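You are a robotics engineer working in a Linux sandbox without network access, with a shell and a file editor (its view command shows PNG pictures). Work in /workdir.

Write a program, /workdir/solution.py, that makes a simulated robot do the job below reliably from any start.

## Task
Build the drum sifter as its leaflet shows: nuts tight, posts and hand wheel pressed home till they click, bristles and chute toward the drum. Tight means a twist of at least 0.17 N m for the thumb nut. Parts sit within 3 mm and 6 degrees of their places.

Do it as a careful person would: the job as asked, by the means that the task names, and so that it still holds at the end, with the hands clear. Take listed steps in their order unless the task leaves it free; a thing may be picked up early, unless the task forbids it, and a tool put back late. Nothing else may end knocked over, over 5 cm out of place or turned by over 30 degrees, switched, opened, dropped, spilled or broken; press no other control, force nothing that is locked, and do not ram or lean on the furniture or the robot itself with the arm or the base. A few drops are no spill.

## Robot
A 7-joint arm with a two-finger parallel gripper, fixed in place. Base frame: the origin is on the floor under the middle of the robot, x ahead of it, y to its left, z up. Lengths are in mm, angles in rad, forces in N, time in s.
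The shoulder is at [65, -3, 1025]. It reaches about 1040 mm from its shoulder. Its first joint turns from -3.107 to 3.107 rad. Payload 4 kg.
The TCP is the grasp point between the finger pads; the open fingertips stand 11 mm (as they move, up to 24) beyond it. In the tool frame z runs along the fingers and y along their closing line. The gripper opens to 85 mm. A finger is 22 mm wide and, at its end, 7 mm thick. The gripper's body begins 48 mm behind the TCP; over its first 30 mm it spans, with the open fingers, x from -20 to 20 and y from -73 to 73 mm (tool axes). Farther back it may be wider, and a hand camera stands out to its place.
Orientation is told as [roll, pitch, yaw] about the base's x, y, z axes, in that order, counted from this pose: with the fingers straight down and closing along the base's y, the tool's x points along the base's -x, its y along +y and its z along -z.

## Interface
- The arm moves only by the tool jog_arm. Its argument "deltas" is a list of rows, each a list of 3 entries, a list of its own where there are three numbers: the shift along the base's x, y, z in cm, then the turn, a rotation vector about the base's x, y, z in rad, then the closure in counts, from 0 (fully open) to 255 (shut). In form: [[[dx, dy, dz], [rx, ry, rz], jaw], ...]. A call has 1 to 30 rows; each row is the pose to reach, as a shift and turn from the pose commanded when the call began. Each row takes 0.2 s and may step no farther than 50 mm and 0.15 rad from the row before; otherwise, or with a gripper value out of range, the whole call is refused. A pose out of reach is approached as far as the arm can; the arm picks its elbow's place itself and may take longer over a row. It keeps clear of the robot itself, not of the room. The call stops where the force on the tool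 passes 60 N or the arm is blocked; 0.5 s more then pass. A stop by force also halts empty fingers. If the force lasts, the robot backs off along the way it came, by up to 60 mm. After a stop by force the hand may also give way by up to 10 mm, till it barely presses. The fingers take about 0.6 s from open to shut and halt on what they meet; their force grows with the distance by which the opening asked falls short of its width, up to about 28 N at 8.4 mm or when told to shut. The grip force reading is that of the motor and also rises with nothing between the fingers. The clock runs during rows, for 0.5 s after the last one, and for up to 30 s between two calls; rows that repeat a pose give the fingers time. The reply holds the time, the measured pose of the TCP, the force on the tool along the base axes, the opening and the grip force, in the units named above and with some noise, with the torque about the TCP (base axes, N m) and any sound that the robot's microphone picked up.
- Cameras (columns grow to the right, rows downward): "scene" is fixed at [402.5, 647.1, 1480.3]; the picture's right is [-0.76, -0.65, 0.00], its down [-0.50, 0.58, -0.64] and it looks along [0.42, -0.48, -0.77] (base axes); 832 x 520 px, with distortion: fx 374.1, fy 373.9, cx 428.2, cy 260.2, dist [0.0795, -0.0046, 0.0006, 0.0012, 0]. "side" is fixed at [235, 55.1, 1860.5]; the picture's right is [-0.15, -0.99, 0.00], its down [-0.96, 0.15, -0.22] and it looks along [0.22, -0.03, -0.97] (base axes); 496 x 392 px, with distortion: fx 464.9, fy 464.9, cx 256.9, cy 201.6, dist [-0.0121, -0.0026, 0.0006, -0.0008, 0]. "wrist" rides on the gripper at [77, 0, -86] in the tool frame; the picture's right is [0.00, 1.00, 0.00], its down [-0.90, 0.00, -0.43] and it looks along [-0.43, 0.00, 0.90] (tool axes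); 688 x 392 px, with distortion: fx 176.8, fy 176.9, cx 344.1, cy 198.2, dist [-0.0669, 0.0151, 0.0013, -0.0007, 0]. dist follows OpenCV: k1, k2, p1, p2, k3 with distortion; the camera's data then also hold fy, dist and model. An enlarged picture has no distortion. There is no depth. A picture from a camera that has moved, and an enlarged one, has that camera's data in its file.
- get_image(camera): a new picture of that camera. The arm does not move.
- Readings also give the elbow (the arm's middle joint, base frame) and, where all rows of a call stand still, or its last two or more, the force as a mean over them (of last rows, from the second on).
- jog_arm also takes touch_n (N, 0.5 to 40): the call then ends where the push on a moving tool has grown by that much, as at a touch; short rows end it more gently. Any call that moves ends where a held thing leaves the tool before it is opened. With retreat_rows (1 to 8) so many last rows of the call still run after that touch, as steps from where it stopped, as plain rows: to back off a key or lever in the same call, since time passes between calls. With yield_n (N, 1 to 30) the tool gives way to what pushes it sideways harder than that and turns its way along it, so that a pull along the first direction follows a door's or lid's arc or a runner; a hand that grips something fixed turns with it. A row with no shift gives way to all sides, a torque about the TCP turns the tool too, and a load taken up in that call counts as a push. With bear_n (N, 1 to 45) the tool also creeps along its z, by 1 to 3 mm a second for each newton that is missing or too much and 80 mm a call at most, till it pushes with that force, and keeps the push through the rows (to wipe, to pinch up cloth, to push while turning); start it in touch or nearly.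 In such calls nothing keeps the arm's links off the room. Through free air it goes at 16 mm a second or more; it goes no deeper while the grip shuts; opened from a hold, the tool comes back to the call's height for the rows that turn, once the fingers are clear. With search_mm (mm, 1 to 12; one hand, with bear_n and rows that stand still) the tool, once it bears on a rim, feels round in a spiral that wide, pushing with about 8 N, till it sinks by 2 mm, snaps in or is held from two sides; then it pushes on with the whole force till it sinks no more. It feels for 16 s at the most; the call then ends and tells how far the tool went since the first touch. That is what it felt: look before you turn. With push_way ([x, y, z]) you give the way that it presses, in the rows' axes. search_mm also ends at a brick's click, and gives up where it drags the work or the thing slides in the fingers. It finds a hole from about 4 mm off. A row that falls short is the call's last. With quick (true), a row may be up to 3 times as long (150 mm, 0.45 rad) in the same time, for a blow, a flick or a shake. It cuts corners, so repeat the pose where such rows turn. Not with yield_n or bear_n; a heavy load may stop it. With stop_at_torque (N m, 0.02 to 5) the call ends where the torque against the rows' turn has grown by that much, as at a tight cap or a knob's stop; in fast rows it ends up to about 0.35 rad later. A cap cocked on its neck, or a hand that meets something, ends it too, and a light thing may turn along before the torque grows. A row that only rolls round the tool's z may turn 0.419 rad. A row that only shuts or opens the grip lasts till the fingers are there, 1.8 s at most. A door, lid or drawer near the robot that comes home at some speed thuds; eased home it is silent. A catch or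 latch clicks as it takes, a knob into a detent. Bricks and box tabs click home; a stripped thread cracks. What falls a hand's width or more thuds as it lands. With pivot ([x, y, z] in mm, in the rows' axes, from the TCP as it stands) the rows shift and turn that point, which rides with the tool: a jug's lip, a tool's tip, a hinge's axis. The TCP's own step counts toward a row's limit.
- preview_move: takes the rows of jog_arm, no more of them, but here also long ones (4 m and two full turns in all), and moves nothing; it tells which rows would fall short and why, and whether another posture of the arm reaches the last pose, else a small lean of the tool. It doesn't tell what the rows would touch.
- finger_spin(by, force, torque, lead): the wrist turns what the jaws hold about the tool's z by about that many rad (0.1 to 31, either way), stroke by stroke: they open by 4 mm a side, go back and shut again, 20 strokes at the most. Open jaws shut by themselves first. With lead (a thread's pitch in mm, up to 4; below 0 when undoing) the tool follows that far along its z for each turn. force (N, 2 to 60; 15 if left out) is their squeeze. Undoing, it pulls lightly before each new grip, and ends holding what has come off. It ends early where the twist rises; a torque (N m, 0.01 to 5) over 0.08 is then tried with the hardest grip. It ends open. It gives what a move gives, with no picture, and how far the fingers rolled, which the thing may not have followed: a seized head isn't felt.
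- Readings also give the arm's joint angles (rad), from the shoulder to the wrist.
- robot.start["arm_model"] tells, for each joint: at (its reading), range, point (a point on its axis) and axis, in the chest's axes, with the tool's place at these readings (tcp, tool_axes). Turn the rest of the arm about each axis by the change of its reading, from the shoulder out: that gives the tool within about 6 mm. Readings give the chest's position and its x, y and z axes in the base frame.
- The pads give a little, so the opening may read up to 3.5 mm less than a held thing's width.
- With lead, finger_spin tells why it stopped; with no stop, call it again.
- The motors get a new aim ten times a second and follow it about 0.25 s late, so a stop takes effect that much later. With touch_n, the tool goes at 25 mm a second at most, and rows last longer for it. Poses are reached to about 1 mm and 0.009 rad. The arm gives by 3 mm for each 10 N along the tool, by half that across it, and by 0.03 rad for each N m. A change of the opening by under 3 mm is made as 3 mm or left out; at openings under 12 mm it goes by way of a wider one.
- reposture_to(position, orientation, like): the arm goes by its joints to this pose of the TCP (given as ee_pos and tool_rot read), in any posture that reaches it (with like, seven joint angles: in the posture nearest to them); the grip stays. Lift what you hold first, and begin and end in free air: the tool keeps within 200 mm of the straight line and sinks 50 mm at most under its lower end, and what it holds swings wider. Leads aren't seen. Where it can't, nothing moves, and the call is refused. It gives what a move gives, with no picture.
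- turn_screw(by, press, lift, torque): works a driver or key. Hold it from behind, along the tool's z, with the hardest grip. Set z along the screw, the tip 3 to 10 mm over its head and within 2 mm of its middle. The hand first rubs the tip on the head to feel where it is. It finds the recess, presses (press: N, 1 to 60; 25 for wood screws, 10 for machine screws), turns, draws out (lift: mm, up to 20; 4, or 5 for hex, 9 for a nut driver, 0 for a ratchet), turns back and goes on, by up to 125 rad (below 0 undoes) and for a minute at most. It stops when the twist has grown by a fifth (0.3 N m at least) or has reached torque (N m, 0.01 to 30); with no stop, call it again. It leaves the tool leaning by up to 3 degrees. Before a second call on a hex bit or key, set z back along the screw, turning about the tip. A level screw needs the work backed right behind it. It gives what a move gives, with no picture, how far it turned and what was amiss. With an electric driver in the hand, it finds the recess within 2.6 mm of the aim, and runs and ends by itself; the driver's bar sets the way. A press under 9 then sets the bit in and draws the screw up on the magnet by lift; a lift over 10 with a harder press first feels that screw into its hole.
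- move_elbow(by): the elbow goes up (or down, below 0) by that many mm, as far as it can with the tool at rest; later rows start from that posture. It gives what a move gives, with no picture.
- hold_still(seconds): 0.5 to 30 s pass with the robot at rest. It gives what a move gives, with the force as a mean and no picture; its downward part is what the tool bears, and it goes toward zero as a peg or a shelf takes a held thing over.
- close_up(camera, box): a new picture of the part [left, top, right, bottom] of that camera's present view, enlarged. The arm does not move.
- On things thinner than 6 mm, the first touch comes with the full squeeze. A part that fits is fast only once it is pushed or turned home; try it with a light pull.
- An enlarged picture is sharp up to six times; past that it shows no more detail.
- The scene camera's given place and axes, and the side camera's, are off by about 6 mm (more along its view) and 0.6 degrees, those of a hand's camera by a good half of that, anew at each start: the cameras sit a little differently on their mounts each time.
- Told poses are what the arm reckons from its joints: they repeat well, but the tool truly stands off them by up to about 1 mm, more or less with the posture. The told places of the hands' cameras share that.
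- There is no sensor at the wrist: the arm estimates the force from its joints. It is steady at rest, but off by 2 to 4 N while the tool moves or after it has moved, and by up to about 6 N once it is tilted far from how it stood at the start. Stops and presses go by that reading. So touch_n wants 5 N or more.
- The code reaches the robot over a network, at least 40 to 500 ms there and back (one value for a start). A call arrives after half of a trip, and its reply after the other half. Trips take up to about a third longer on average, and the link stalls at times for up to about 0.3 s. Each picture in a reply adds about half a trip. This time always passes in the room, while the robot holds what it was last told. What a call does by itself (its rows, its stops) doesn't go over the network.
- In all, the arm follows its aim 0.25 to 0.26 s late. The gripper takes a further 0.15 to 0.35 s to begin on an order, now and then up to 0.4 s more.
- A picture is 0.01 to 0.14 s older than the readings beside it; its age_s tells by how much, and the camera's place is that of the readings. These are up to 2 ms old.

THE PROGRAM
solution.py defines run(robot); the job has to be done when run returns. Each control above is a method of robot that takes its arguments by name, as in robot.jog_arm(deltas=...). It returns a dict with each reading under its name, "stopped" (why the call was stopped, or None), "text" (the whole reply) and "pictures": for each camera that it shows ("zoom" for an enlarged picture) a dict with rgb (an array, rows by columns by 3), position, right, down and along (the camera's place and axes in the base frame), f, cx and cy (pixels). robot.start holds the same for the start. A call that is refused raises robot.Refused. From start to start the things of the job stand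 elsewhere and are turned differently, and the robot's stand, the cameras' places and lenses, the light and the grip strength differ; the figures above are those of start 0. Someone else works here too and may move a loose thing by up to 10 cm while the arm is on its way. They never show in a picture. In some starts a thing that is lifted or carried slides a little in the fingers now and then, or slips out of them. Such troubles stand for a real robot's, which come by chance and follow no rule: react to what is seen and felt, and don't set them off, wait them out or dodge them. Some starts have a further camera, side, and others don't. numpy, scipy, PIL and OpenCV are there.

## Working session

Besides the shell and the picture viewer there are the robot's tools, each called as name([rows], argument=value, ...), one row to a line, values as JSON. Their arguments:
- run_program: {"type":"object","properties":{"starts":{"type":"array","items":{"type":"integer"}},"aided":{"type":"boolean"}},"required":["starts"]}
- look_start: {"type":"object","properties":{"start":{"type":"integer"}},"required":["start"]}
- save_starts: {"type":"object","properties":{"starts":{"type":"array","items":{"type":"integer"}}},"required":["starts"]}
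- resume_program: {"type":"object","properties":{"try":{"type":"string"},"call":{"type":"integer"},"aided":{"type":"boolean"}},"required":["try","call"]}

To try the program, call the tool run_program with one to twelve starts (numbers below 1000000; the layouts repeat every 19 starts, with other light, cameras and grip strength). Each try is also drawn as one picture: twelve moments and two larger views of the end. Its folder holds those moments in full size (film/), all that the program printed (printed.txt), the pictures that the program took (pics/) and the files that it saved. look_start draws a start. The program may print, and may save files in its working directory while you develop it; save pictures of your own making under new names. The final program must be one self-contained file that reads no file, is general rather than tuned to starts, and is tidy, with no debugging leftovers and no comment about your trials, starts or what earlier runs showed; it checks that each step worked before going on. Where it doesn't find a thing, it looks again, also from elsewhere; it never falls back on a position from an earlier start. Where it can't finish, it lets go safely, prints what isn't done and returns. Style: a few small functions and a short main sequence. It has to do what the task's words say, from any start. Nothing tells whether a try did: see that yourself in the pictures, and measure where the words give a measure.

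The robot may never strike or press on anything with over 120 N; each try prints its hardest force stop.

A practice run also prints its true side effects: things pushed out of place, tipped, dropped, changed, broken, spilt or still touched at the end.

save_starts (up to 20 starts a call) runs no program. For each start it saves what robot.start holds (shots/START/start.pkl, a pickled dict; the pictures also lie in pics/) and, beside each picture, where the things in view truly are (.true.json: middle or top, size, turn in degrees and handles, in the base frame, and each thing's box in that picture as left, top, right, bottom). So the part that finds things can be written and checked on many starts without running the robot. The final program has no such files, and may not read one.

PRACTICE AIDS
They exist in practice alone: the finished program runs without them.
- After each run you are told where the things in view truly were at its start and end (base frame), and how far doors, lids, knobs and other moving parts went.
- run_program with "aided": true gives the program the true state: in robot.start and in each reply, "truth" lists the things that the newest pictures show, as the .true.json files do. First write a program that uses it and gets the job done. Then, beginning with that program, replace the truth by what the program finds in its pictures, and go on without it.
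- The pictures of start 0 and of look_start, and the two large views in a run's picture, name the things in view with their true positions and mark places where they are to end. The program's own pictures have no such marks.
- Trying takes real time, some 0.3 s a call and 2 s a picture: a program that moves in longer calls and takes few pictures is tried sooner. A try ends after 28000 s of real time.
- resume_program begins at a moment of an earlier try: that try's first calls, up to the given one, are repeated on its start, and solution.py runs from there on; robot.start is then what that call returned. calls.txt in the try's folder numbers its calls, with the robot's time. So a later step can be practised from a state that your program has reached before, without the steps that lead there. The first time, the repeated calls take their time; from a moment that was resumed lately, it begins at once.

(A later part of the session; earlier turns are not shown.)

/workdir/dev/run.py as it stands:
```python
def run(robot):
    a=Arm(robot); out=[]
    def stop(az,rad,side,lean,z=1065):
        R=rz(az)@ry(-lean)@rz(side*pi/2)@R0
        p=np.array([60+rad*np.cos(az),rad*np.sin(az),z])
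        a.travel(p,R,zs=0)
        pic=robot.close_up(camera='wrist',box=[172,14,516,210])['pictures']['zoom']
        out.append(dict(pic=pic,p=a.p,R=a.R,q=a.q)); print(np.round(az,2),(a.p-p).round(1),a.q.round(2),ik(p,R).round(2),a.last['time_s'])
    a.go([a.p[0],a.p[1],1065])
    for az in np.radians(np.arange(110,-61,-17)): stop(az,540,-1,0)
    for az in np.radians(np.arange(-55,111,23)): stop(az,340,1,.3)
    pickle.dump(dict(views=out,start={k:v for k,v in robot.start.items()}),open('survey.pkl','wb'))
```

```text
truly, at the end (base frame, mm): long catch pan middle [356.0, 91.0, 755.0], turned 173.0 degrees; short catch pan middle [365.0, -56.0, 755.0], turned -76.0 degrees; drum stand middle [544.0, 341.0, 799.0], turned -93.0 degrees; axle keeper middle [590.0, 459.0, 746.0], turned -63.0 degrees; drum stand middle [541.0, 292.0, 799.0], turned -93.0 degrees; axle keeper middle [443.0, 332.0, 755.0], turned 72.0 degrees; mesh drum middle [344.0, -281.0, 802.0], turned -176.0 degrees; drum brush middle [497.0, -278.0, 758.0], turned -91.0 degrees; feed hopper middle [284.0, 306.0, 784.0], turned -157.0 degrees; thumb nut middle [363.0, 444.0, 747.0], turned 130.0 degrees; thumb nut middle [502.0, 463.0, 747.0], turned -130.0 degrees; thumb nut middle [708.0, 423.0, 747.0], turned 137.0 degrees; thumb nut middle [489.0, 414.0, 747.0], turned 161.0 degrees; hand wheel middle [684.0, -182.0, 752.0], turned 102.0 degrees; metal post middle [603.0, -229.0, 824.0], turned -91.0 degrees; metal post middle [603.0, -279.0, 824.0], turned -91.0 degrees
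1.92 [ 0.1 -0.2 -0.1] [ 1.62  0.65 -0.67  1.    0.39  1.61  1.32] [ 1.92  0.57  0.    1.02 -0.    1.55  1.57] 5.3
1.62 [0.4 0.4 1. ] [ 1.33  0.63 -0.61  1.01  0.34  1.59  1.35] [ 1.62  0.57  0.    1.02 -0.    1.55  1.57] 7.2
1.33 [-1.   0.4 -0.3] [ 1.08  0.62 -0.54  1.01  0.31  1.58  1.37] [ 1.33  0.57  0.    1.02 -0.    1.55  1.57] 9.8
1.03 [ 0.6 -0.5  0.1] [ 0.8   0.61 -0.47  1.01  0.26  1.57  1.4 ] [ 1.03  0.57  0.    1.02 -0.    1.55  1.57] 11.8
0.73 [-0.5  0.5 -0.5] [ 0.54  0.6  -0.4   1.01  0.22  1.57  1.43] [ 0.73  0.57  0.    1.02 -0.    1.55  1.57] 13.7
0.44 [-0.2 -0.2  0.2] [ 0.28  0.59 -0.32  1.01  0.18  1.57  1.46] [ 0.44  0.57  0.    1.02 -0.    1.55  1.57] 15.6
0.14 [0.1 0.1 0.8] [ 0.04  0.58 -0.2   1.02  0.11  1.56  1.49] [ 0.14  0.57  0.    1.02 -0.    1.55  1.57] 17.4
-0.16 [-0.3 -0.2 -1.3] [-0.22  0.57 -0.12  1.02  0.07  1.56  1.53] [-0.16  0.57  0.    1.02 -0.    1.55  1.57] 19.4
-0.45 [ 1.  -0.1  0.8] [-0.48  0.56 -0.04  1.02  0.02  1.55  1.56] [-0.45  0.57  0.    1.02 -0.    1.55  1.57] 22.0
-0.75 [-0.   0.9 -0.7] [-0.74  0.56  0.04  1.03 -0.03  1.55  1.59] [-0.75  0.57  0.    1.02 -0.    1.55  1.57] 23.8
-1.05 [ 0.1 -1.4  0.3] [-0.99  0.57  0.13  1.01 -0.06  1.56  1.62] [-1.05  0.57  0.    1.02 -0.    1.55  1.57] 25.8
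-0.96 [-0.6  0.4 -0.2] [-0.56 -0.16  0.35  1.98  0.08  1.01 -1.66] [-0.96 -0.13  0.    1.96 -0.    1.01 -1.57] 31.6
-0.56 [ 0.4  0.7 -0.1] [-0.38 -0.13  0.16  1.96  0.03  1.02 -1.6 ] [-0.56 -0.13  0.    1.96 -0.    1.01 -1.57] 33.5
-0.16 [-0.  -0.   0.1] [-0.21 -0.13 -0.04  1.96 -0.01  1.01 -1.56] [-0.16 -0.13  0.    1.96  0.    1.01 -1.57] 35.4
0.24 [0.2 0.  0.3] [-0.03 -0.13 -0.23  1.96 -0.05  1.01 -1.51] [ 0.24 -0.13  0.    1.96 -0.    1.01 -1.57] 37.3
0.65 [ 0.3 -0.1 -0.3] [ 0.14 -0.14 -0.42  1.96 -0.09  1.   -1.46] [ 0.65 -0.13  0.    1.96  0.    1.01 -1.57] 39.2
1.05 [-1.1 -0.6  0.4] [ 0.31 -0.15 -0.61  1.95 -0.14  1.02 -1.4 ] [ 1.05 -0.13  0.    1.96 -0.    1.01 -1.57] 41.1
1.45 [ 0.7  0.3 -0.3] [ 0.52 -0.17 -0.75  1.95 -0.19  1.02 -1.33] [ 1.45 -0.13  0.    1.96  0.    1.01 -1.57] 43.0
1.85 [-0.7 -0.4  0.4] [ 1.49 -0.13 -0.3   1.95 -0.06  1.02 -1.5 ] [ 1.85 -0.13  0.    1.96  0.    1.01 -1.57] 46.5

start 6: the program ran to its end; ended at 39 s after 39 calls; force stops 0; side effects: none; picture: runs/013_start6/film.png
truly, at the start (base frame, mm): long catch pan middle [350.0, 176.0, 755.0], turned -97.0 degrees; short catch pan middle [346.0, 42.0, 755.0], turned -98.0 degrees; drum stand middle [555.0, 455.0, 799.0], turned -90.0 degrees; axle keeper middle [390.0, 526.0, 746.0], turned -90.0 degrees; drum stand middle [555.0, 405.0, 799.0], turned -90.0 degrees; axle keeper middle [440.0, 298.0, 755.0], turned 2.0 degrees; mesh drum middle [310.0, -184.0, 802.0], turned -179.0 degrees; drum brush middle [510.0, -152.0, 758.0], turned -88.0 degrees; feed hopper middle [278.0, 364.0, 763.0], turned -65.0 degrees; thumb nut middle [655.0, 351.0, 747.0], turned -143.0 degrees; thumb nut middle [641.0, 222.0, 747.0], turned 70.0 degrees; thumb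 nut middle [687.0, 402.0, 747.0], turned -128.0 degrees; thumb nut middle [337.0, 481.0, 747.0], turned -166.0 degrees; hand wheel middle [451.0, -276.0, 752.0], turned 143.0 degrees; metal post middle [614.0, -98.0, 824.0], turned -88.0 degrees; metal post middle [616.0, -148.0, 824.0], turned -88.0 degrees
truly, at the end (base frame, mm): long catch pan middle [350.0, 176.0, 755.0], turned -97.0 degrees; short catch pan middle [346.0, 42.0, 755.0], turned -98.0 degrees; drum stand middle [555.0, 455.0, 799.0], turned -90.0 degrees; axle keeper middle [390.0, 526.0, 746.0], turned -90.0 degrees; drum stand middle [555.0, 405.0, 799.0], turned -90.0 degrees; axle keeper middle [440.0, 298.0, 755.0], turned 2.0 degrees; mesh drum middle [310.0, -184.0, 802.0], turned -179.0 degrees; drum brush middle [510.0, -152.0, 758.0], turned -88.0 degrees; feed hopper middle [278.0, 364.0, 763.0], turned -65.0 degrees; thumb nut middle [655.0, 351.0, 747.0], turned -143.0 degrees; thumb nut middle [641.0, 222.0, 747.0], turned 70.0 degrees; thumb nut middle [687.0, 402.0, 747.0], turned -128.0 degrees; thumb nut middle [337.0, 481.0, 747.0], turned -166.0 degrees; hand wheel middle [451.0, -276.0, 752.0], turned 143.0 degrees; metal post middle [614.0, -98.0, 824.0], turned -88.0 degrees; metal post middle [616.0, -148.0, 824.0], turned -88.0 degrees
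1.92 [-0.5 -0.2 -0.2] [ 1.74  0.6  -0.39  1.    0.22  1.58  1.43] [ 1.92  0.57  0.    1.02 -0.    1.55  1.57] 3.3
1.62 [0.3 0.7 0.1] [ 1.45  0.59 -0.33  1.01  0.18  1.56  1.47] [ 1.62  0.57  0.    1.02 -0.    1.55  1.57] 4.8
1.33 [ 0.4 -1.   0.1] [ 1.21  0.58 -0.22  1.02  0.12  1.56  1.49] [ 1.33  0.57  0.    1.02 -0.    1.55  1.57] 6.2
1.03 [-0.3  0.4 -0.3] [ 0.95  0.57 -0.16  1.02  0.09  1.56  1.52] [ 1.03  0.57  0.    1.02 -0.    1.55  1.57] 7.7
0.73 [-0.3 -0.5 -0.4] [ 0.7   0.57 -0.05  1.02  0.02  1.55  1.56] [ 0.73  0.57  0.    1.02 -0.    1.55  1.57] 9.2
0.44 [-0.7  1.9  0.1] [ 0.45  0.57  0.02  1.02 -0.01  1.56  1.57] [ 0.44  0.57  0.    1.02 -0.    1.55  1.57] 11.5
0.14 [ 1.1 -0.7  0.4] [ 0.19  0.57  0.12  1.02 -0.07  1.56  1.62] [ 0.14  0.57  0.    1.02 -0.    1.55  1.57] 13.1
-0.16 [0.7 0.4 0.1] [-0.06  0.57  0.19  1.02 -0.1   1.56  1.64] [-0.16  0.57  0.    1.02 -0.    1.55  1.57] 15.4
-0.45 [-0.3  0.3 -0.2] [-0.31  0.57  0.29  1.03 -0.16  1.56  1.68] [-0.45  0.57  0.    1.02 -0.    1.55  1.57] 16.8
-0.75 [-0.8 -0.8  0.7] [-0.56  0.57  0.4   1.04 -0.21  1.56  1.71] [-0.75  0.57  0.    1.02 -0.    1.55  1.57] 18.3
-1.05 [ 0.2  0.2 -0.3] [-0.83  0.58  0.46  1.03 -0.25  1.58  1.74] [-1.05  0.57  0.    1.02 -0.    1.55  1.57] 20.0
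-0.96 [ 0.5 -0.6  0.1] [-0.12 -0.2   0.69  1.98  0.19  1.03 -1.78] [-0.96 -0.13  0.    1.96 -0.    1.01 -1.57] 26.4
-0.56 [-0.4  0.8 -0.5] [ 0.04 -0.17  0.5   1.98  0.13  1.01 -1.72] [-0.56 -0.13  0.    1.96 -0.    1.01 -1.57] 28.0
-0.16 [ 0.5  0.4 -0.6] [ 0.19 -0.14  0.3   1.96  0.07  1.02 -1.64] [-0.16 -0.13  0.    1.96  0.    1.01 -1.57] 29.7
0.24 [-0.8 -1.   0.6] [ 0.41 -0.14  0.15  1.97  0.03  1.01 -1.6 ] [ 0.24 -0.13  0.    1.96 -0.    1.01 -1.57] 31.3
0.65 [-0.5  0.2  0.5] [ 0.57 -0.13 -0.06  1.96 -0.02  1.02 -1.55] [ 0.65 -0.13  0.    1.96  0.    1.01 -1.57] 32.8
1.05 [ 0.8 -0.2 -0.8] [ 0.74 -0.13 -0.26  1.96 -0.05  1.   -1.51] [ 1.05 -0.13  0.    1.96 -0.    1.01 -1.57] 34.3
1.45 [-0.4 -0.2  0.6] [ 0.89 -0.14 -0.47  1.95 -0.1   1.02 -1.45] [ 1.45 -0.13  0.    1.96  0.    1.01 -1.57] 35.8
1.85 [ 1.2  0.9 -0.1] [ 1.36 -0.14 -0.4   1.96 -0.1   1.01 -1.45] [ 1.85 -0.13  0.    1.96  0.    1.01 -1.57] 38.7

start 7: the program ran to its end; ended at 42 s after 39 calls; force stops 0; side effects: none; picture: runs/013_start7/film.png
truly, at the start (base frame, mm): long catch pan middle [364.0, 189.0, 755.0], turned -86.0 degrees; short catch pan middle [317.0, 34.0, 755.0], turned 120.0 degrees; drum stand middle [555.0, 455.0, 799.0], turned -90.0 degrees; axle keeper middle [447.0, 396.0, 755.0], turned -85.0 degrees; drum stand middle [555.0, 405.0, 799.0], turned -90.0 degrees; axle keeper middle [409.0, 529.0, 746.0], turned -119.0 degrees; mesh drum middle [349.0, -195.0, 802.0], turned 178.0 degrees; drum brush middle [716.0, -340.0, 749.0], turned 169.0 degrees; feed hopper middle [302.0, 356.0, 762.0], turned 2.0 degrees; thumb nut middle [510.0, 297.0, 756.0], turned 170.0 degrees; thumb nut middle [698.0, 351.0, 747.0], turned 1.0 degrees; thumb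 nut middle [641.0, 334.0, 747.0], turned -133.0 degrees; thumb nut middle [644.0, 32.0, 747.0], turned 113.0 degrees; hand wheel middle [760.0, -195.0, 752.0], turned 165.0 degrees; metal post middle [608.0, -105.0, 824.0], turned -90.0 degrees; metal post middle [608.0, -155.0, 824.0], turned -90.0 degrees
truly, at the end (base frame, mm): long catch pan middle [364.0, 189.0, 755.0], turned -86.0 degrees; short catch pan middle [317.0, 34.0, 755.0], turned 120.0 degrees; drum stand middle [555.0, 455.0, 799.0], turned -90.0 degrees; axle keeper middle [447.0, 396.0, 755.0], turned -85.0 degrees; drum stand middle [555.0, 405.0, 799.0], turned -90.0 degrees; axle keeper middle [409.0, 529.0, 746.0], turned -119.0 degrees; mesh drum middle [349.0, -195.0, 802.0], turned 178.0 degrees; drum brush middle [716.0, -340.0, 749.0], turned 169.0 degrees; feed hopper middle [302.0, 356.0, 762.0], turned 2.0 degrees; thumb nut middle [510.0, 297.0, 756.0], turned 170.0 degrees; thumb nut middle [698.0, 351.0, 747.0], turned 1.0 degrees; thumb nut middle [641.0, 334.0, 747.0], turned -133.0 degrees; thumb nut middle [644.0, 32.0, 747.0], turned 113.0 degrees; hand wheel middle [760.0, -195.0, 752.0], turned 165.0 degrees; metal post middle [608.0, -105.0, 824.0], turned -90.0 degrees; metal post middle [608.0, -155.0, 824.0], turned -90.0 degrees
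1.92 [-0.3 -0.1  0. ] [ 1.74  0.6  -0.38  1.    0.21  1.57  1.44] [ 1.92  0.57  0.    1.02 -0.    1.55  1.57] 3.7
1.62 [0.1 0.5 0. ] [ 1.47  0.59 -0.32  1.02  0.18  1.56  1.46] [ 1.62  0.57  0.    1.02 -0.    1.55  1.57] 6.1
1.33 [-0.1 -0.5  1. ] [ 1.22  0.58 -0.22  1.02  0.12  1.56  1.5 ] [ 1.33  0.57  0.    1.02 -0.    1.55  1.57] 7.6
1.03 [ 0.4  0.7 -0.6] [ 0.96  0.58 -0.15  1.01  0.08  1.56  1.52] [ 1.03  0.57  0.    1.02 -0.    1.55  1.57] 10.0
0.73 [ 0.  -0.6 -0.3] [ 0.71  0.56 -0.04  1.03  0.02  1.55  1.56] [ 0.73  0.57  0.    1.02 -0.    1.55  1.57] 11.6
0.44 [ 0.1 -0.2  0.6] [ 0.45  0.57  0.03  1.02 -0.01  1.56  1.59] [ 0.44  0.57  0.    1.02 -0.    1.55  1.57] 13.3
0.14 [ 0.2  0.2 -0.4] [ 0.21  0.56  0.14  1.03 -0.08  1.55  1.62] [ 0.14  0.57  0.    1.02 -0.    1.55  1.57] 15.7
-0.16 [ 0.6 -0.  -0.1] [-0.06  0.57  0.21  1.02 -0.11  1.56  1.64] [-0.16  0.57  0.    1.02 -0.    1.55  1.57] 17.2
-0.45 [-0.9 -0.6  0.3] [-0.3   0.57  0.31  1.03 -0.17  1.56  1.68] [-0.45  0.57  0.    1.02 -0.    1.55  1.57] 18.8
-0.75 [-0.2  0.4 -0.8] [-0.56  0.57  0.38  1.04 -0.2   1.57  1.71] [-0.75  0.57  0.    1.02 -0.    1.55  1.57] 20.4
-1.05 [0.2 0.1 0.6] [-0.81  0.59  0.48  1.03 -0.26  1.58  1.75] [-1.05  0.57  0.    1.02 -0.    1.55  1.57] 22.0
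-0.96 [ 0.7 -0.2 -0.1] [-0.09 -0.21  0.71  1.98  0.2   1.03 -1.8 ] [-0.96 -0.13  0.    1.96 -0.    1.01 -1.57] 27.7
-0.56 [-0.6 -0.2  0. ] [ 0.06 -0.17  0.53  1.98  0.13  1.02 -1.7 ] [-0.56 -0.13  0.    1.96 -0.    1.01 -1.57] 30.0
-0.16 [-0.2  0.2  0. ] [ 0.22 -0.15  0.32  1.98  0.08  1.   -1.65] [-0.16 -0.13  0.    1.96  0.    1.01 -1.57] 31.7
0.24 [-0.5  0.   0. ] [ 0.44 -0.14  0.16  1.97  0.04  1.01 -1.62] [ 0.24 -0.13  0.    1.96 -0.    1.01 -1.57] 33.6
0.65 [ 0.2  0.5 -0.3] [ 0.6  -0.13 -0.04  1.96 -0.01  1.01 -1.56] [ 0.65 -0.13  0.    1.96  0.    1.01 -1.57] 35.2
1.05 [-0.  -0.2  0. ] [ 0.76 -0.13 -0.24  1.96 -0.06  1.01 -1.5 ] [ 1.05 -0.13  0.    1.96 -0.    1.01 -1.57] 36.9
1.45 [1.5 0.4 0.2] [ 0.98 -0.13 -0.39  1.96 -0.08  1.01 -1.46] [ 1.45 -0.13  0.    1.96  0.    1.01 -1.57] 39.2
1.85 [-0.9 -0.4  0.2] [ 1.4  -0.13 -0.38  1.95 -0.08  1.02 -1.48] [ 1.85 -0.13  0.    1.96  0.    1.01 -1.57] 41.5

start 8: the program ran to its end; ended at 44 s after 39 calls; force stops 0; side effects: none; picture: runs/013_start8/film.png
truly, at the start (base frame, mm): long catch pan middle [333.0, 160.0, 755.0], turned -89.0 degrees; short catch pan middle [326.0, 42.0, 755.0], turned -79.0 degrees; drum stand middle [555.0, 455.0, 799.0], turned -90.0 degrees; axle keeper middle [695.0, 438.0, 746.0], turned -12.0 degrees; drum stand middle [555.0, 405.0, 799.0], turned -90.0 degrees; axle keeper middle [574.0, 262.0, 749.0], turned 81.0 degrees; mesh drum middle [309.0, -181.0, 802.0], turned -179.0 degrees; drum brush middle [757.0, -236.0, 749.0], turned 166.0 degrees; feed hopper middle [317.0, 392.0, 787.0], turned 5.0 degrees; thumb nut middle [334.0, 527.0, 747.0], turned 140.0 degrees; thumb nut middle [421.0, 427.0, 756.0], turned 110.0 degrees; thumb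 nut middle [664.0, 507.0, 747.0], turned 1.0 degrees; thumb nut middle [570.0, 322.0, 756.0], turned -148.0 degrees; hand wheel middle [544.0, -114.0, 761.0], turned 54.0 degrees; metal post middle [606.0, -104.0, 824.0], turned -92.0 degrees; metal post middle [605.0, -154.0, 824.0], turned -92.0 degrees
truly, at the end (base frame, mm): long catch pan middle [333.0, 160.0, 755.0], turned -89.0 degrees; short catch pan middle [326.0, 42.0, 755.0], turned -79.0 degrees; drum stand middle [555.0, 455.0, 799.0], turned -90.0 degrees; axle keeper middle [695.0, 438.0, 746.0], turned -12.0 degrees; drum stand middle [555.0, 405.0, 799.0], turned -90.0 degrees; axle keeper middle [574.0, 262.0, 749.0], turned 81.0 degrees; mesh drum middle [309.0, -181.0, 802.0], turned -179.0 degrees; drum brush middle [757.0, -236.0, 749.0], turned 166.0 degrees; feed hopper middle [317.0, 392.0, 787.0], turned 5.0 degrees; thumb nut middle [334.0, 527.0, 747.0], turned 140.0 degrees; thumb nut middle [421.0, 427.0, 756.0], turned 110.0 degrees; thumb nut middle [664.0, 507.0, 747.0], turned 1.0 degrees; thumb nut middle [570.0, 322.0, 756.0], turned -148.0 degrees; hand wheel middle [544.0, -114.0, 761.0], turned 54.0 degrees; metal post middle [606.0, -104.0, 824.0], turned -92.0 degrees; metal post middle [605.0, -154.0, 824.0], turned -92.0 degrees
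1.92 [0.6 0.9 0.5] [ 1.5   0.74 -1.02  1.    0.62  1.68  1.19] [ 1.92  0.57  0.    1.02 -0.    1.55  1.57] 7.8
1.62 [-1.4 -0.7  0.2] [ 1.21  0.73 -0.99  1.    0.59  1.66  1.2 ] [ 1.62  0.57  0.    1.02 -0.    1.55  1.57] 10.0
1.33 [-0.3 -0.2 -0.8] [ 0.92  0.72 -0.95  1.    0.56  1.65  1.22] [ 1.33  0.57  0.    1.02 -0.    1.55  1.57] 11.6
1.03 [ 1.1 -0.4 -0.2] [ 0.65  0.7  -0.88  1.    0.52  1.64  1.24] [ 1.03  0.57  0.    1.02 -0.    1.55  1.57] 13.0
0.73 [-1.4  0.6  0.1] [ 0.37  0.69 -0.84  1.    0.49  1.63  1.26] [ 0.73  0.57  0.    1.02 -0.    1.55  1.57] 14.4
0.44 [ 1.3 -0.1  0.8] [ 0.1   0.67 -0.77  1.    0.45  1.62  1.29] [ 0.44  0.57  0.    1.02 -0.    1.55  1.57] 16.6
0.14 [-0.5 -0.1 -0.7] [-0.19  0.66 -0.73  1.    0.42  1.61  1.31] [ 0.14  0.57  0.    1.02 -0.    1.55  1.57] 18.2
-0.16 [0.6 0.2 0.8] [-0.45  0.64 -0.65  1.    0.37  1.6   1.33] [-0.16  0.57  0.    1.02 -0.    1.55  1.57] 19.6
-0.45 [-0.2 -0.7 -0.1] [-0.73  0.63 -0.6   1.01  0.34  1.59  1.35] [-0.45  0.57  0.    1.02 -0.    1.55  1.57] 21.1
-0.75 [-0.7  0.4  0.5] [-0.99  0.62 -0.51  1.    0.29  1.59  1.39] [-0.75  0.57  0.    1.02 -0.    1.55  1.57] 22.5
-1.05 [ 0.9  0.5 -0.5] [-1.26  0.61 -0.45  1.01  0.25  1.57  1.41] [-1.05  0.57  0.    1.02 -0.    1.55  1.57] 23.9
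-0.96 [-0.5 -0.3 -0.7] [-1.14 -0.13 -0.15  1.96 -0.04  1.01 -1.52] [-0.96 -0.13  0.    1.96 -0.    1.01 -1.57] 29.4
-0.56 [-0.1 -0.9  0.4] [-0.95 -0.13 -0.33  1.95 -0.07  1.01 -1.48] [-0.56 -0.13  0.    1.96 -0.    1.01 -1.57] 31.6
-0.16 [-0.   1.2  0.2] [-0.75 -0.14 -0.51  1.95 -0.1   1.02 -1.44] [-0.16 -0.13  0.    1.96  0.    1.01 -1.57] 33.0
0.24 [-0.4 -0.2 -0.1] [-0.31 -0.14 -0.46  1.95 -0.11  1.02 -1.44] [ 0.24 -0.13  0.    1.96 -0.    1.01 -1.57] 35.1
0.65 [0.9 0.1 0.1] [-0.13 -0.15 -0.65  1.94 -0.15  1.02 -1.39] [ 0.65 -0.13  0.    1.96  0.    1.01 -1.57] 37.5
1.05 [-0.5  0.2 -0.1] [ 0.04 -0.19 -0.81  1.95 -0.22  1.03 -1.31] [ 1.05 -0.13  0.    1.96 -0.    1.01 -1.57] 38.9
1.45 [ 0.2 -0.7  0.2] [ 0.22 -0.24 -0.94  1.94 -0.31  1.06 -1.2 ] [ 1.45 -0.13  0.    1.96  0.    1.01 -1.57] 40.4
1.85 [-0.4  0.3 -0.3] [ 1.45 -0.13 -0.33  1.96 -0.07  1.01 -1.48] [ 1.85 -0.13  0.    1.96  0.    1.01 -1.57] 43.9

start 9: the program ran to its end; ended at 48 s after 39 calls; force stops 0; side effects: none; picture: runs/013_start9/film.png
truly, at the start (base frame, mm): long catch pan middle [326.0, 218.0, 755.0], turned -89.0 degrees; short catch pan middle [336.0, 87.0, 755.0], turned -116.0 degrees; drum stand middle [547.0, 518.0, 799.0], turned -88.0 degrees; axle keeper middle [426.0, 510.0, 755.0], turned 130.0 degrees; drum stand middle [548.0, 468.0, 799.0], turned -88.0 degrees; axle keeper middle [532.0, 345.0, 755.0], turned 106.0 degrees; mesh drum middle [333.0, -141.0, 802.0], turned -175.0 degrees; drum brush middle [768.0, -204.0, 749.0], turned -18.0 degrees; feed hopper middle [287.0, 460.0, 784.0], turned 150.0 degrees; thumb nut middle [476.0, 646.0, 747.0], turned -84.0 degrees; thumb nut middle [578.0, 626.0, 747.0], turned 1.0 degrees; thumb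 nut middle [399.0, 315.0, 747.0], turned 103.0 degrees; thumb nut middle [702.0, 412.0, 747.0], turned -136.0 degrees; hand wheel middle [561.0, -264.0, 752.0], turned 24.0 degrees; metal post middle [584.0, -52.0, 824.0], turned -89.0 degrees; metal post middle [584.0, -102.0, 824.0], turned -89.0 degrees
truly, at the end (base frame, mm): long catch pan middle [326.0, 218.0, 755.0], turned -89.0 degrees; short catch pan middle [336.0, 87.0, 755.0], turned -116.0 degrees; drum stand middle [547.0, 518.0, 799.0], turned -88.0 degrees; axle keeper middle [426.0, 510.0, 755.0], turned 130.0 degrees; drum stand middle [548.0, 468.0, 799.0], turned -88.0 degrees; axle keeper middle [532.0, 345.0, 755.0], turned 106.0 degrees; mesh drum middle [333.0, -141.0, 802.0], turned -175.0 degrees; drum brush middle [768.0, -204.0, 749.0], turned -18.0 degrees; feed hopper middle [287.0, 460.0, 784.0], turned 150.0 degrees; thumb nut middle [476.0, 646.0, 747.0], turned -84.0 degrees; thumb nut middle [578.0, 626.0, 747.0], turned 1.0 degrees; thumb nut middle [399.0, 315.0, 747.0], turned 103.0 degrees; thumb nut middle [702.0, 412.0, 747.0], turned -136.0 degrees; hand wheel middle [561.0, -264.0, 752.0], turned 24.0 degrees; metal post middle [584.0, -52.0, 824.0], turned -89.0 degrees; metal post middle [584.0, -102.0, 824.0], turned -89.0 degrees
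1.92 [ 0.9 -0.1  0.5] [ 1.5   0.74 -1.    1.    0.6   1.67  1.19] [ 1.92  0.57  0.    1.02 -0.    1.55  1.57] 7.0
1.62 [-2.1 -0.3 -0.4] [ 1.22  0.73 -0.98  1.    0.58  1.66  1.2 ] [ 1.62  0.57  0.    1.02 -0.    1.55  1.57] 9.4
1.33 [ 0.7  0.1 -0.3] [ 0.94  0.71 -0.91  0.99  0.54  1.66  1.24] [ 1.33  0.57  0.    1.02 -0.    1.55  1.57] 11.2
1.03 [-0.2 -0.6  0.4] [ 0.64  0.7  -0.88  1.01  0.52  1.63  1.24] [ 1.03  0.57  0.    1.02 -0.    1.55  1.57] 13.0
0.73 [ 0.2  0.8 -0.5] [ 0.38  0.68 -0.81  1.    0.48  1.63  1.27] [ 0.73  0.57  0.    1.02 -0.    1.55  1.57] 15.4
0.44 [-0.  -0.6  0.2] [ 0.09  0.67 -0.77  1.    0.44  1.61  1.29] [ 0.44  0.57  0.    1.02 -0.    1.55  1.57] 17.1
0.14 [-0.4  1.  -0.2] [-0.17  0.65 -0.69  1.    0.4   1.6   1.31] [ 0.14  0.57  0.    1.02 -0.    1.55  1.57] 18.7
-0.16 [ 0.4 -0.4  0.3] [-0.46  0.64 -0.64  1.01  0.37  1.59  1.34] [-0.16  0.57  0.    1.02 -0.    1.55  1.57] 20.3
-0.45 [ 1.2  0.4 -0.5] [-0.71  0.63 -0.56  1.    0.32  1.59  1.37] [-0.45  0.57  0.    1.02 -0.    1.55  1.57] 22.7
-0.75 [-0.3 -0.2  0.7] [-0.97  0.61 -0.47  1.01  0.26  1.58  1.4 ] [-0.75  0.57  0.    1.02 -0.    1.55  1.57] 24.4
-1.05 [-0.8 -0.1 -0.7] [-1.25  0.6  -0.41  1.01  0.23  1.57  1.43] [-1.05  0.57  0.    1.02 -0.    1.55  1.57] 26.1
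-0.96 [ 0.3 -0.3  0.2] [-1.12 -0.13 -0.13  1.96 -0.03  1.01 -1.53] [-0.96 -0.13  0.    1.96 -0.    1.01 -1.57] 32.6
-0.56 [0.5 0.3 0.1] [-0.93 -0.13 -0.31  1.95 -0.07  1.01 -1.48] [-0.56 -0.13  0.    1.96 -0.    1.01 -1.57] 34.4
-0.16 [-0.  -0.4 -0.2] [-0.74 -0.14 -0.48  1.95 -0.11  1.01 -1.44] [-0.16 -0.13  0.    1.96  0.    1.01 -1.57] 36.0
0.24 [-0.9  0.8  0. ] [-0.34 -0.14 -0.49  1.95 -0.1   1.02 -1.44] [ 0.24 -0.13  0.    1.96 -0.    1.01 -1.57] 38.3
0.65 [-0.2 -0.2 -0.5] [-0.16 -0.16 -0.65  1.95 -0.17  1.02 -1.36] [ 0.65 -0.13  0.    1.96  0.    1.01 -1.57] 40.1
1.05 [ 0.1 -0.9  0.5] [ 0.02 -0.19 -0.83  1.94 -0.22  1.04 -1.31] [ 1.05 -0.13  0.    1.96 -0.    1.01 -1.57] 41.9
1.45 [-0.2  0.2  0.1] [ 0.21 -0.25 -0.96  1.94 -0.32  1.06 -1.18] [ 1.45 -0.13  0.    1.96  0.    1.01 -1.57] 43.5
1.85 [ 0.7 -0.  -0.3] [ 1.43 -0.13 -0.35  1.96 -0.09  1.01 -1.46] [ 1.85 -0.13  0.    1.96  0.    1.01 -1.57] 47.4
```

```bash
cd /workdir; ls runs | tail -10; cat runs/013_start0/printed.txt; du -sh runs/013_start0; df -h /workdir | tail -1
```

```text
013_start0
013_start1
013_start2
013_start3
013_start4
013_start5
013_start6
013_start7
013_start8
013_start9
1.92 [0.2 0.5 0.4] [ 1.75  0.6  -0.35  1.    0.19  1.58  1.44] [ 1.92  0.57  0.    1.02 -0.    1.55  1.57] 3.9
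1.62 [0.9 0.2 0.1] [ 1.48  0.58 -0.29  1.02  0.16  1.55  1.47] [ 1.62  0.57  0.    1.02 -0.    1.55  1.57] 5.8
1.33 [-0.5 -0.2 -0.2] [ 1.23  0.57 -0.19  1.02  0.1   1.55  1.51] [ 1.33  0.57  0.    1.02 -0.    1.55  1.57] 7.7
1.03 [-0.  -0.2  0.7] [ 0.97  0.57 -0.12  1.02  0.07  1.56  1.52] [ 1.03  0.57  0.    1.02 -0.    1.55  1.57] 9.6
0.73 [-0.4  0.1 -1.5] [ 0.72  0.57 -0.01  1.03  0.    1.55  1.57] [ 0.73  0.57  0.    1.02 -0.    1.55  1.57] 11.5
0.44 [ 0.5 -0.6  0.6] [ 0.46  0.56  0.06  1.02 -0.02  1.55  1.59] [ 0.44  0.57  0.    1.02 -0.    1.55  1.57] 13.5
0.14 [-0.3  0.6 -0.7] [ 0.22  0.56  0.16  1.03 -0.09  1.56  1.63] [ 0.14  0.57  0.    1.02 -0.    1.55  1.57] 15.4
-0.16 [ 0.2 -0.5  0.3] [-0.05  0.57  0.23  1.02 -0.12  1.56  1.66] [-0.16  0.57  0.    1.02 -0.    1.55  1.57] 17.3
-0.45 [-0.8  0.5  0.2] [-0.29  0.57  0.33  1.03 -0.18  1.57  1.69] [-0.45  0.57  0.    1.02 -0.    1.55  1.57] 19.2
-0.75 [0.7 0.8 0.5] [-0.53  0.58  0.44  1.04 -0.22  1.57  1.73] [-0.75  0.57  0.    1.02 -0.    1.55  1.57] 21.9
-1.05 [-0.7  0.1  0. ] [-0.81  0.59  0.5   1.03 -0.27  1.58  1.76] [-1.05  0.57  0.    1.02 -0.    1.55  1.57] 23.8
-0.96 [ 0.9 -0.4  0. ] [-0.07 -0.21  0.72  1.98  0.22  1.03 -1.82] [-0.96 -0.13  0.    1.96 -0.    1.01 -1.57] 30.5
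-0.56 [-0.6 -0.9 -0.5] [ 0.08 -0.18  0.55  1.98  0.14  1.02 -1.72] [-0.56 -0.13  0.    1.96 -0.    1.01 -1.57] 33.1
-0.16 [0.5 0.2 0.3] [ 0.24 -0.15  0.34  1.97  0.08  1.02 -1.66] [-0.16 -0.13  0.    1.96  0.    1.01 -1.57] 35.0
0.24 [-0.5  0.7  0.2] [ 0.45 -0.14  0.18  1.97  0.04  1.   -1.61] [ 0.24 -0.13  0.    1.96 -0.    1.01 -1.57] 36.9
0.65 [-0.  -0.7 -0.6] [ 0.61 -0.13 -0.03  1.96 -0.    1.01 -1.56] [ 0.65 -0.13  0.    1.96  0.    1.01 -1.57] 38.8
1.05 [-0.1 -0.2  0.3] [ 0.77 -0.13 -0.23  1.96 -0.04  1.01 -1.51] [ 1.05 -0.13  0.    1.96 -0.    1.01 -1.57] 40.6
1.45 [1.1 0.3 0.2] [ 1.   -0.13 -0.36  1.95 -0.1   1.01 -1.45] [ 1.45 -0.13  0.    1.96  0.    1.01 -1.57] 43.2
1.85 [-0.4  0.1  0.1] [ 1.48 -0.13 -0.32  1.95 -0.05  1.01 -1.5 ] [ 1.85 -0.13  0.    1.96  0.    1.01 -1.57] 45.8
31M	runs/013_start0
/dev/vda        252G  2.1G   80G   3% /
```

```bash
cd /workdir; sed -i 's/; print(np.round(az,2).*$//' dev/run.py; cat dev/base.py dev/exp.py dev/run.py > solution.py; tail -9 solution.py
```

```text
        R=rz(az)@ry(-lean)@rz(side*pi/2)@R0
        p=np.array([60+rad*np.cos(az),rad*np.sin(az),z])
        a.travel(p,R,zs=0)
        pic=robot.close_up(camera='wrist',box=[172,14,516,210])['pictures']['zoom']
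        out.append(dict(pic=pic,p=a.p,R=a.R,q=a.q))
    a.go([a.p[0],a.p[1],1065])
    for az in np.radians(np.arange(110,-61,-17)): stop(az,540,-1,0)
    for az in np.radians(np.arange(-55,111,23)): stop(az,340,1,.3)
    pickle.dump(dict(views=out,start={k:v for k,v in robot.start.items()}),open('survey.pkl','wb'))
```

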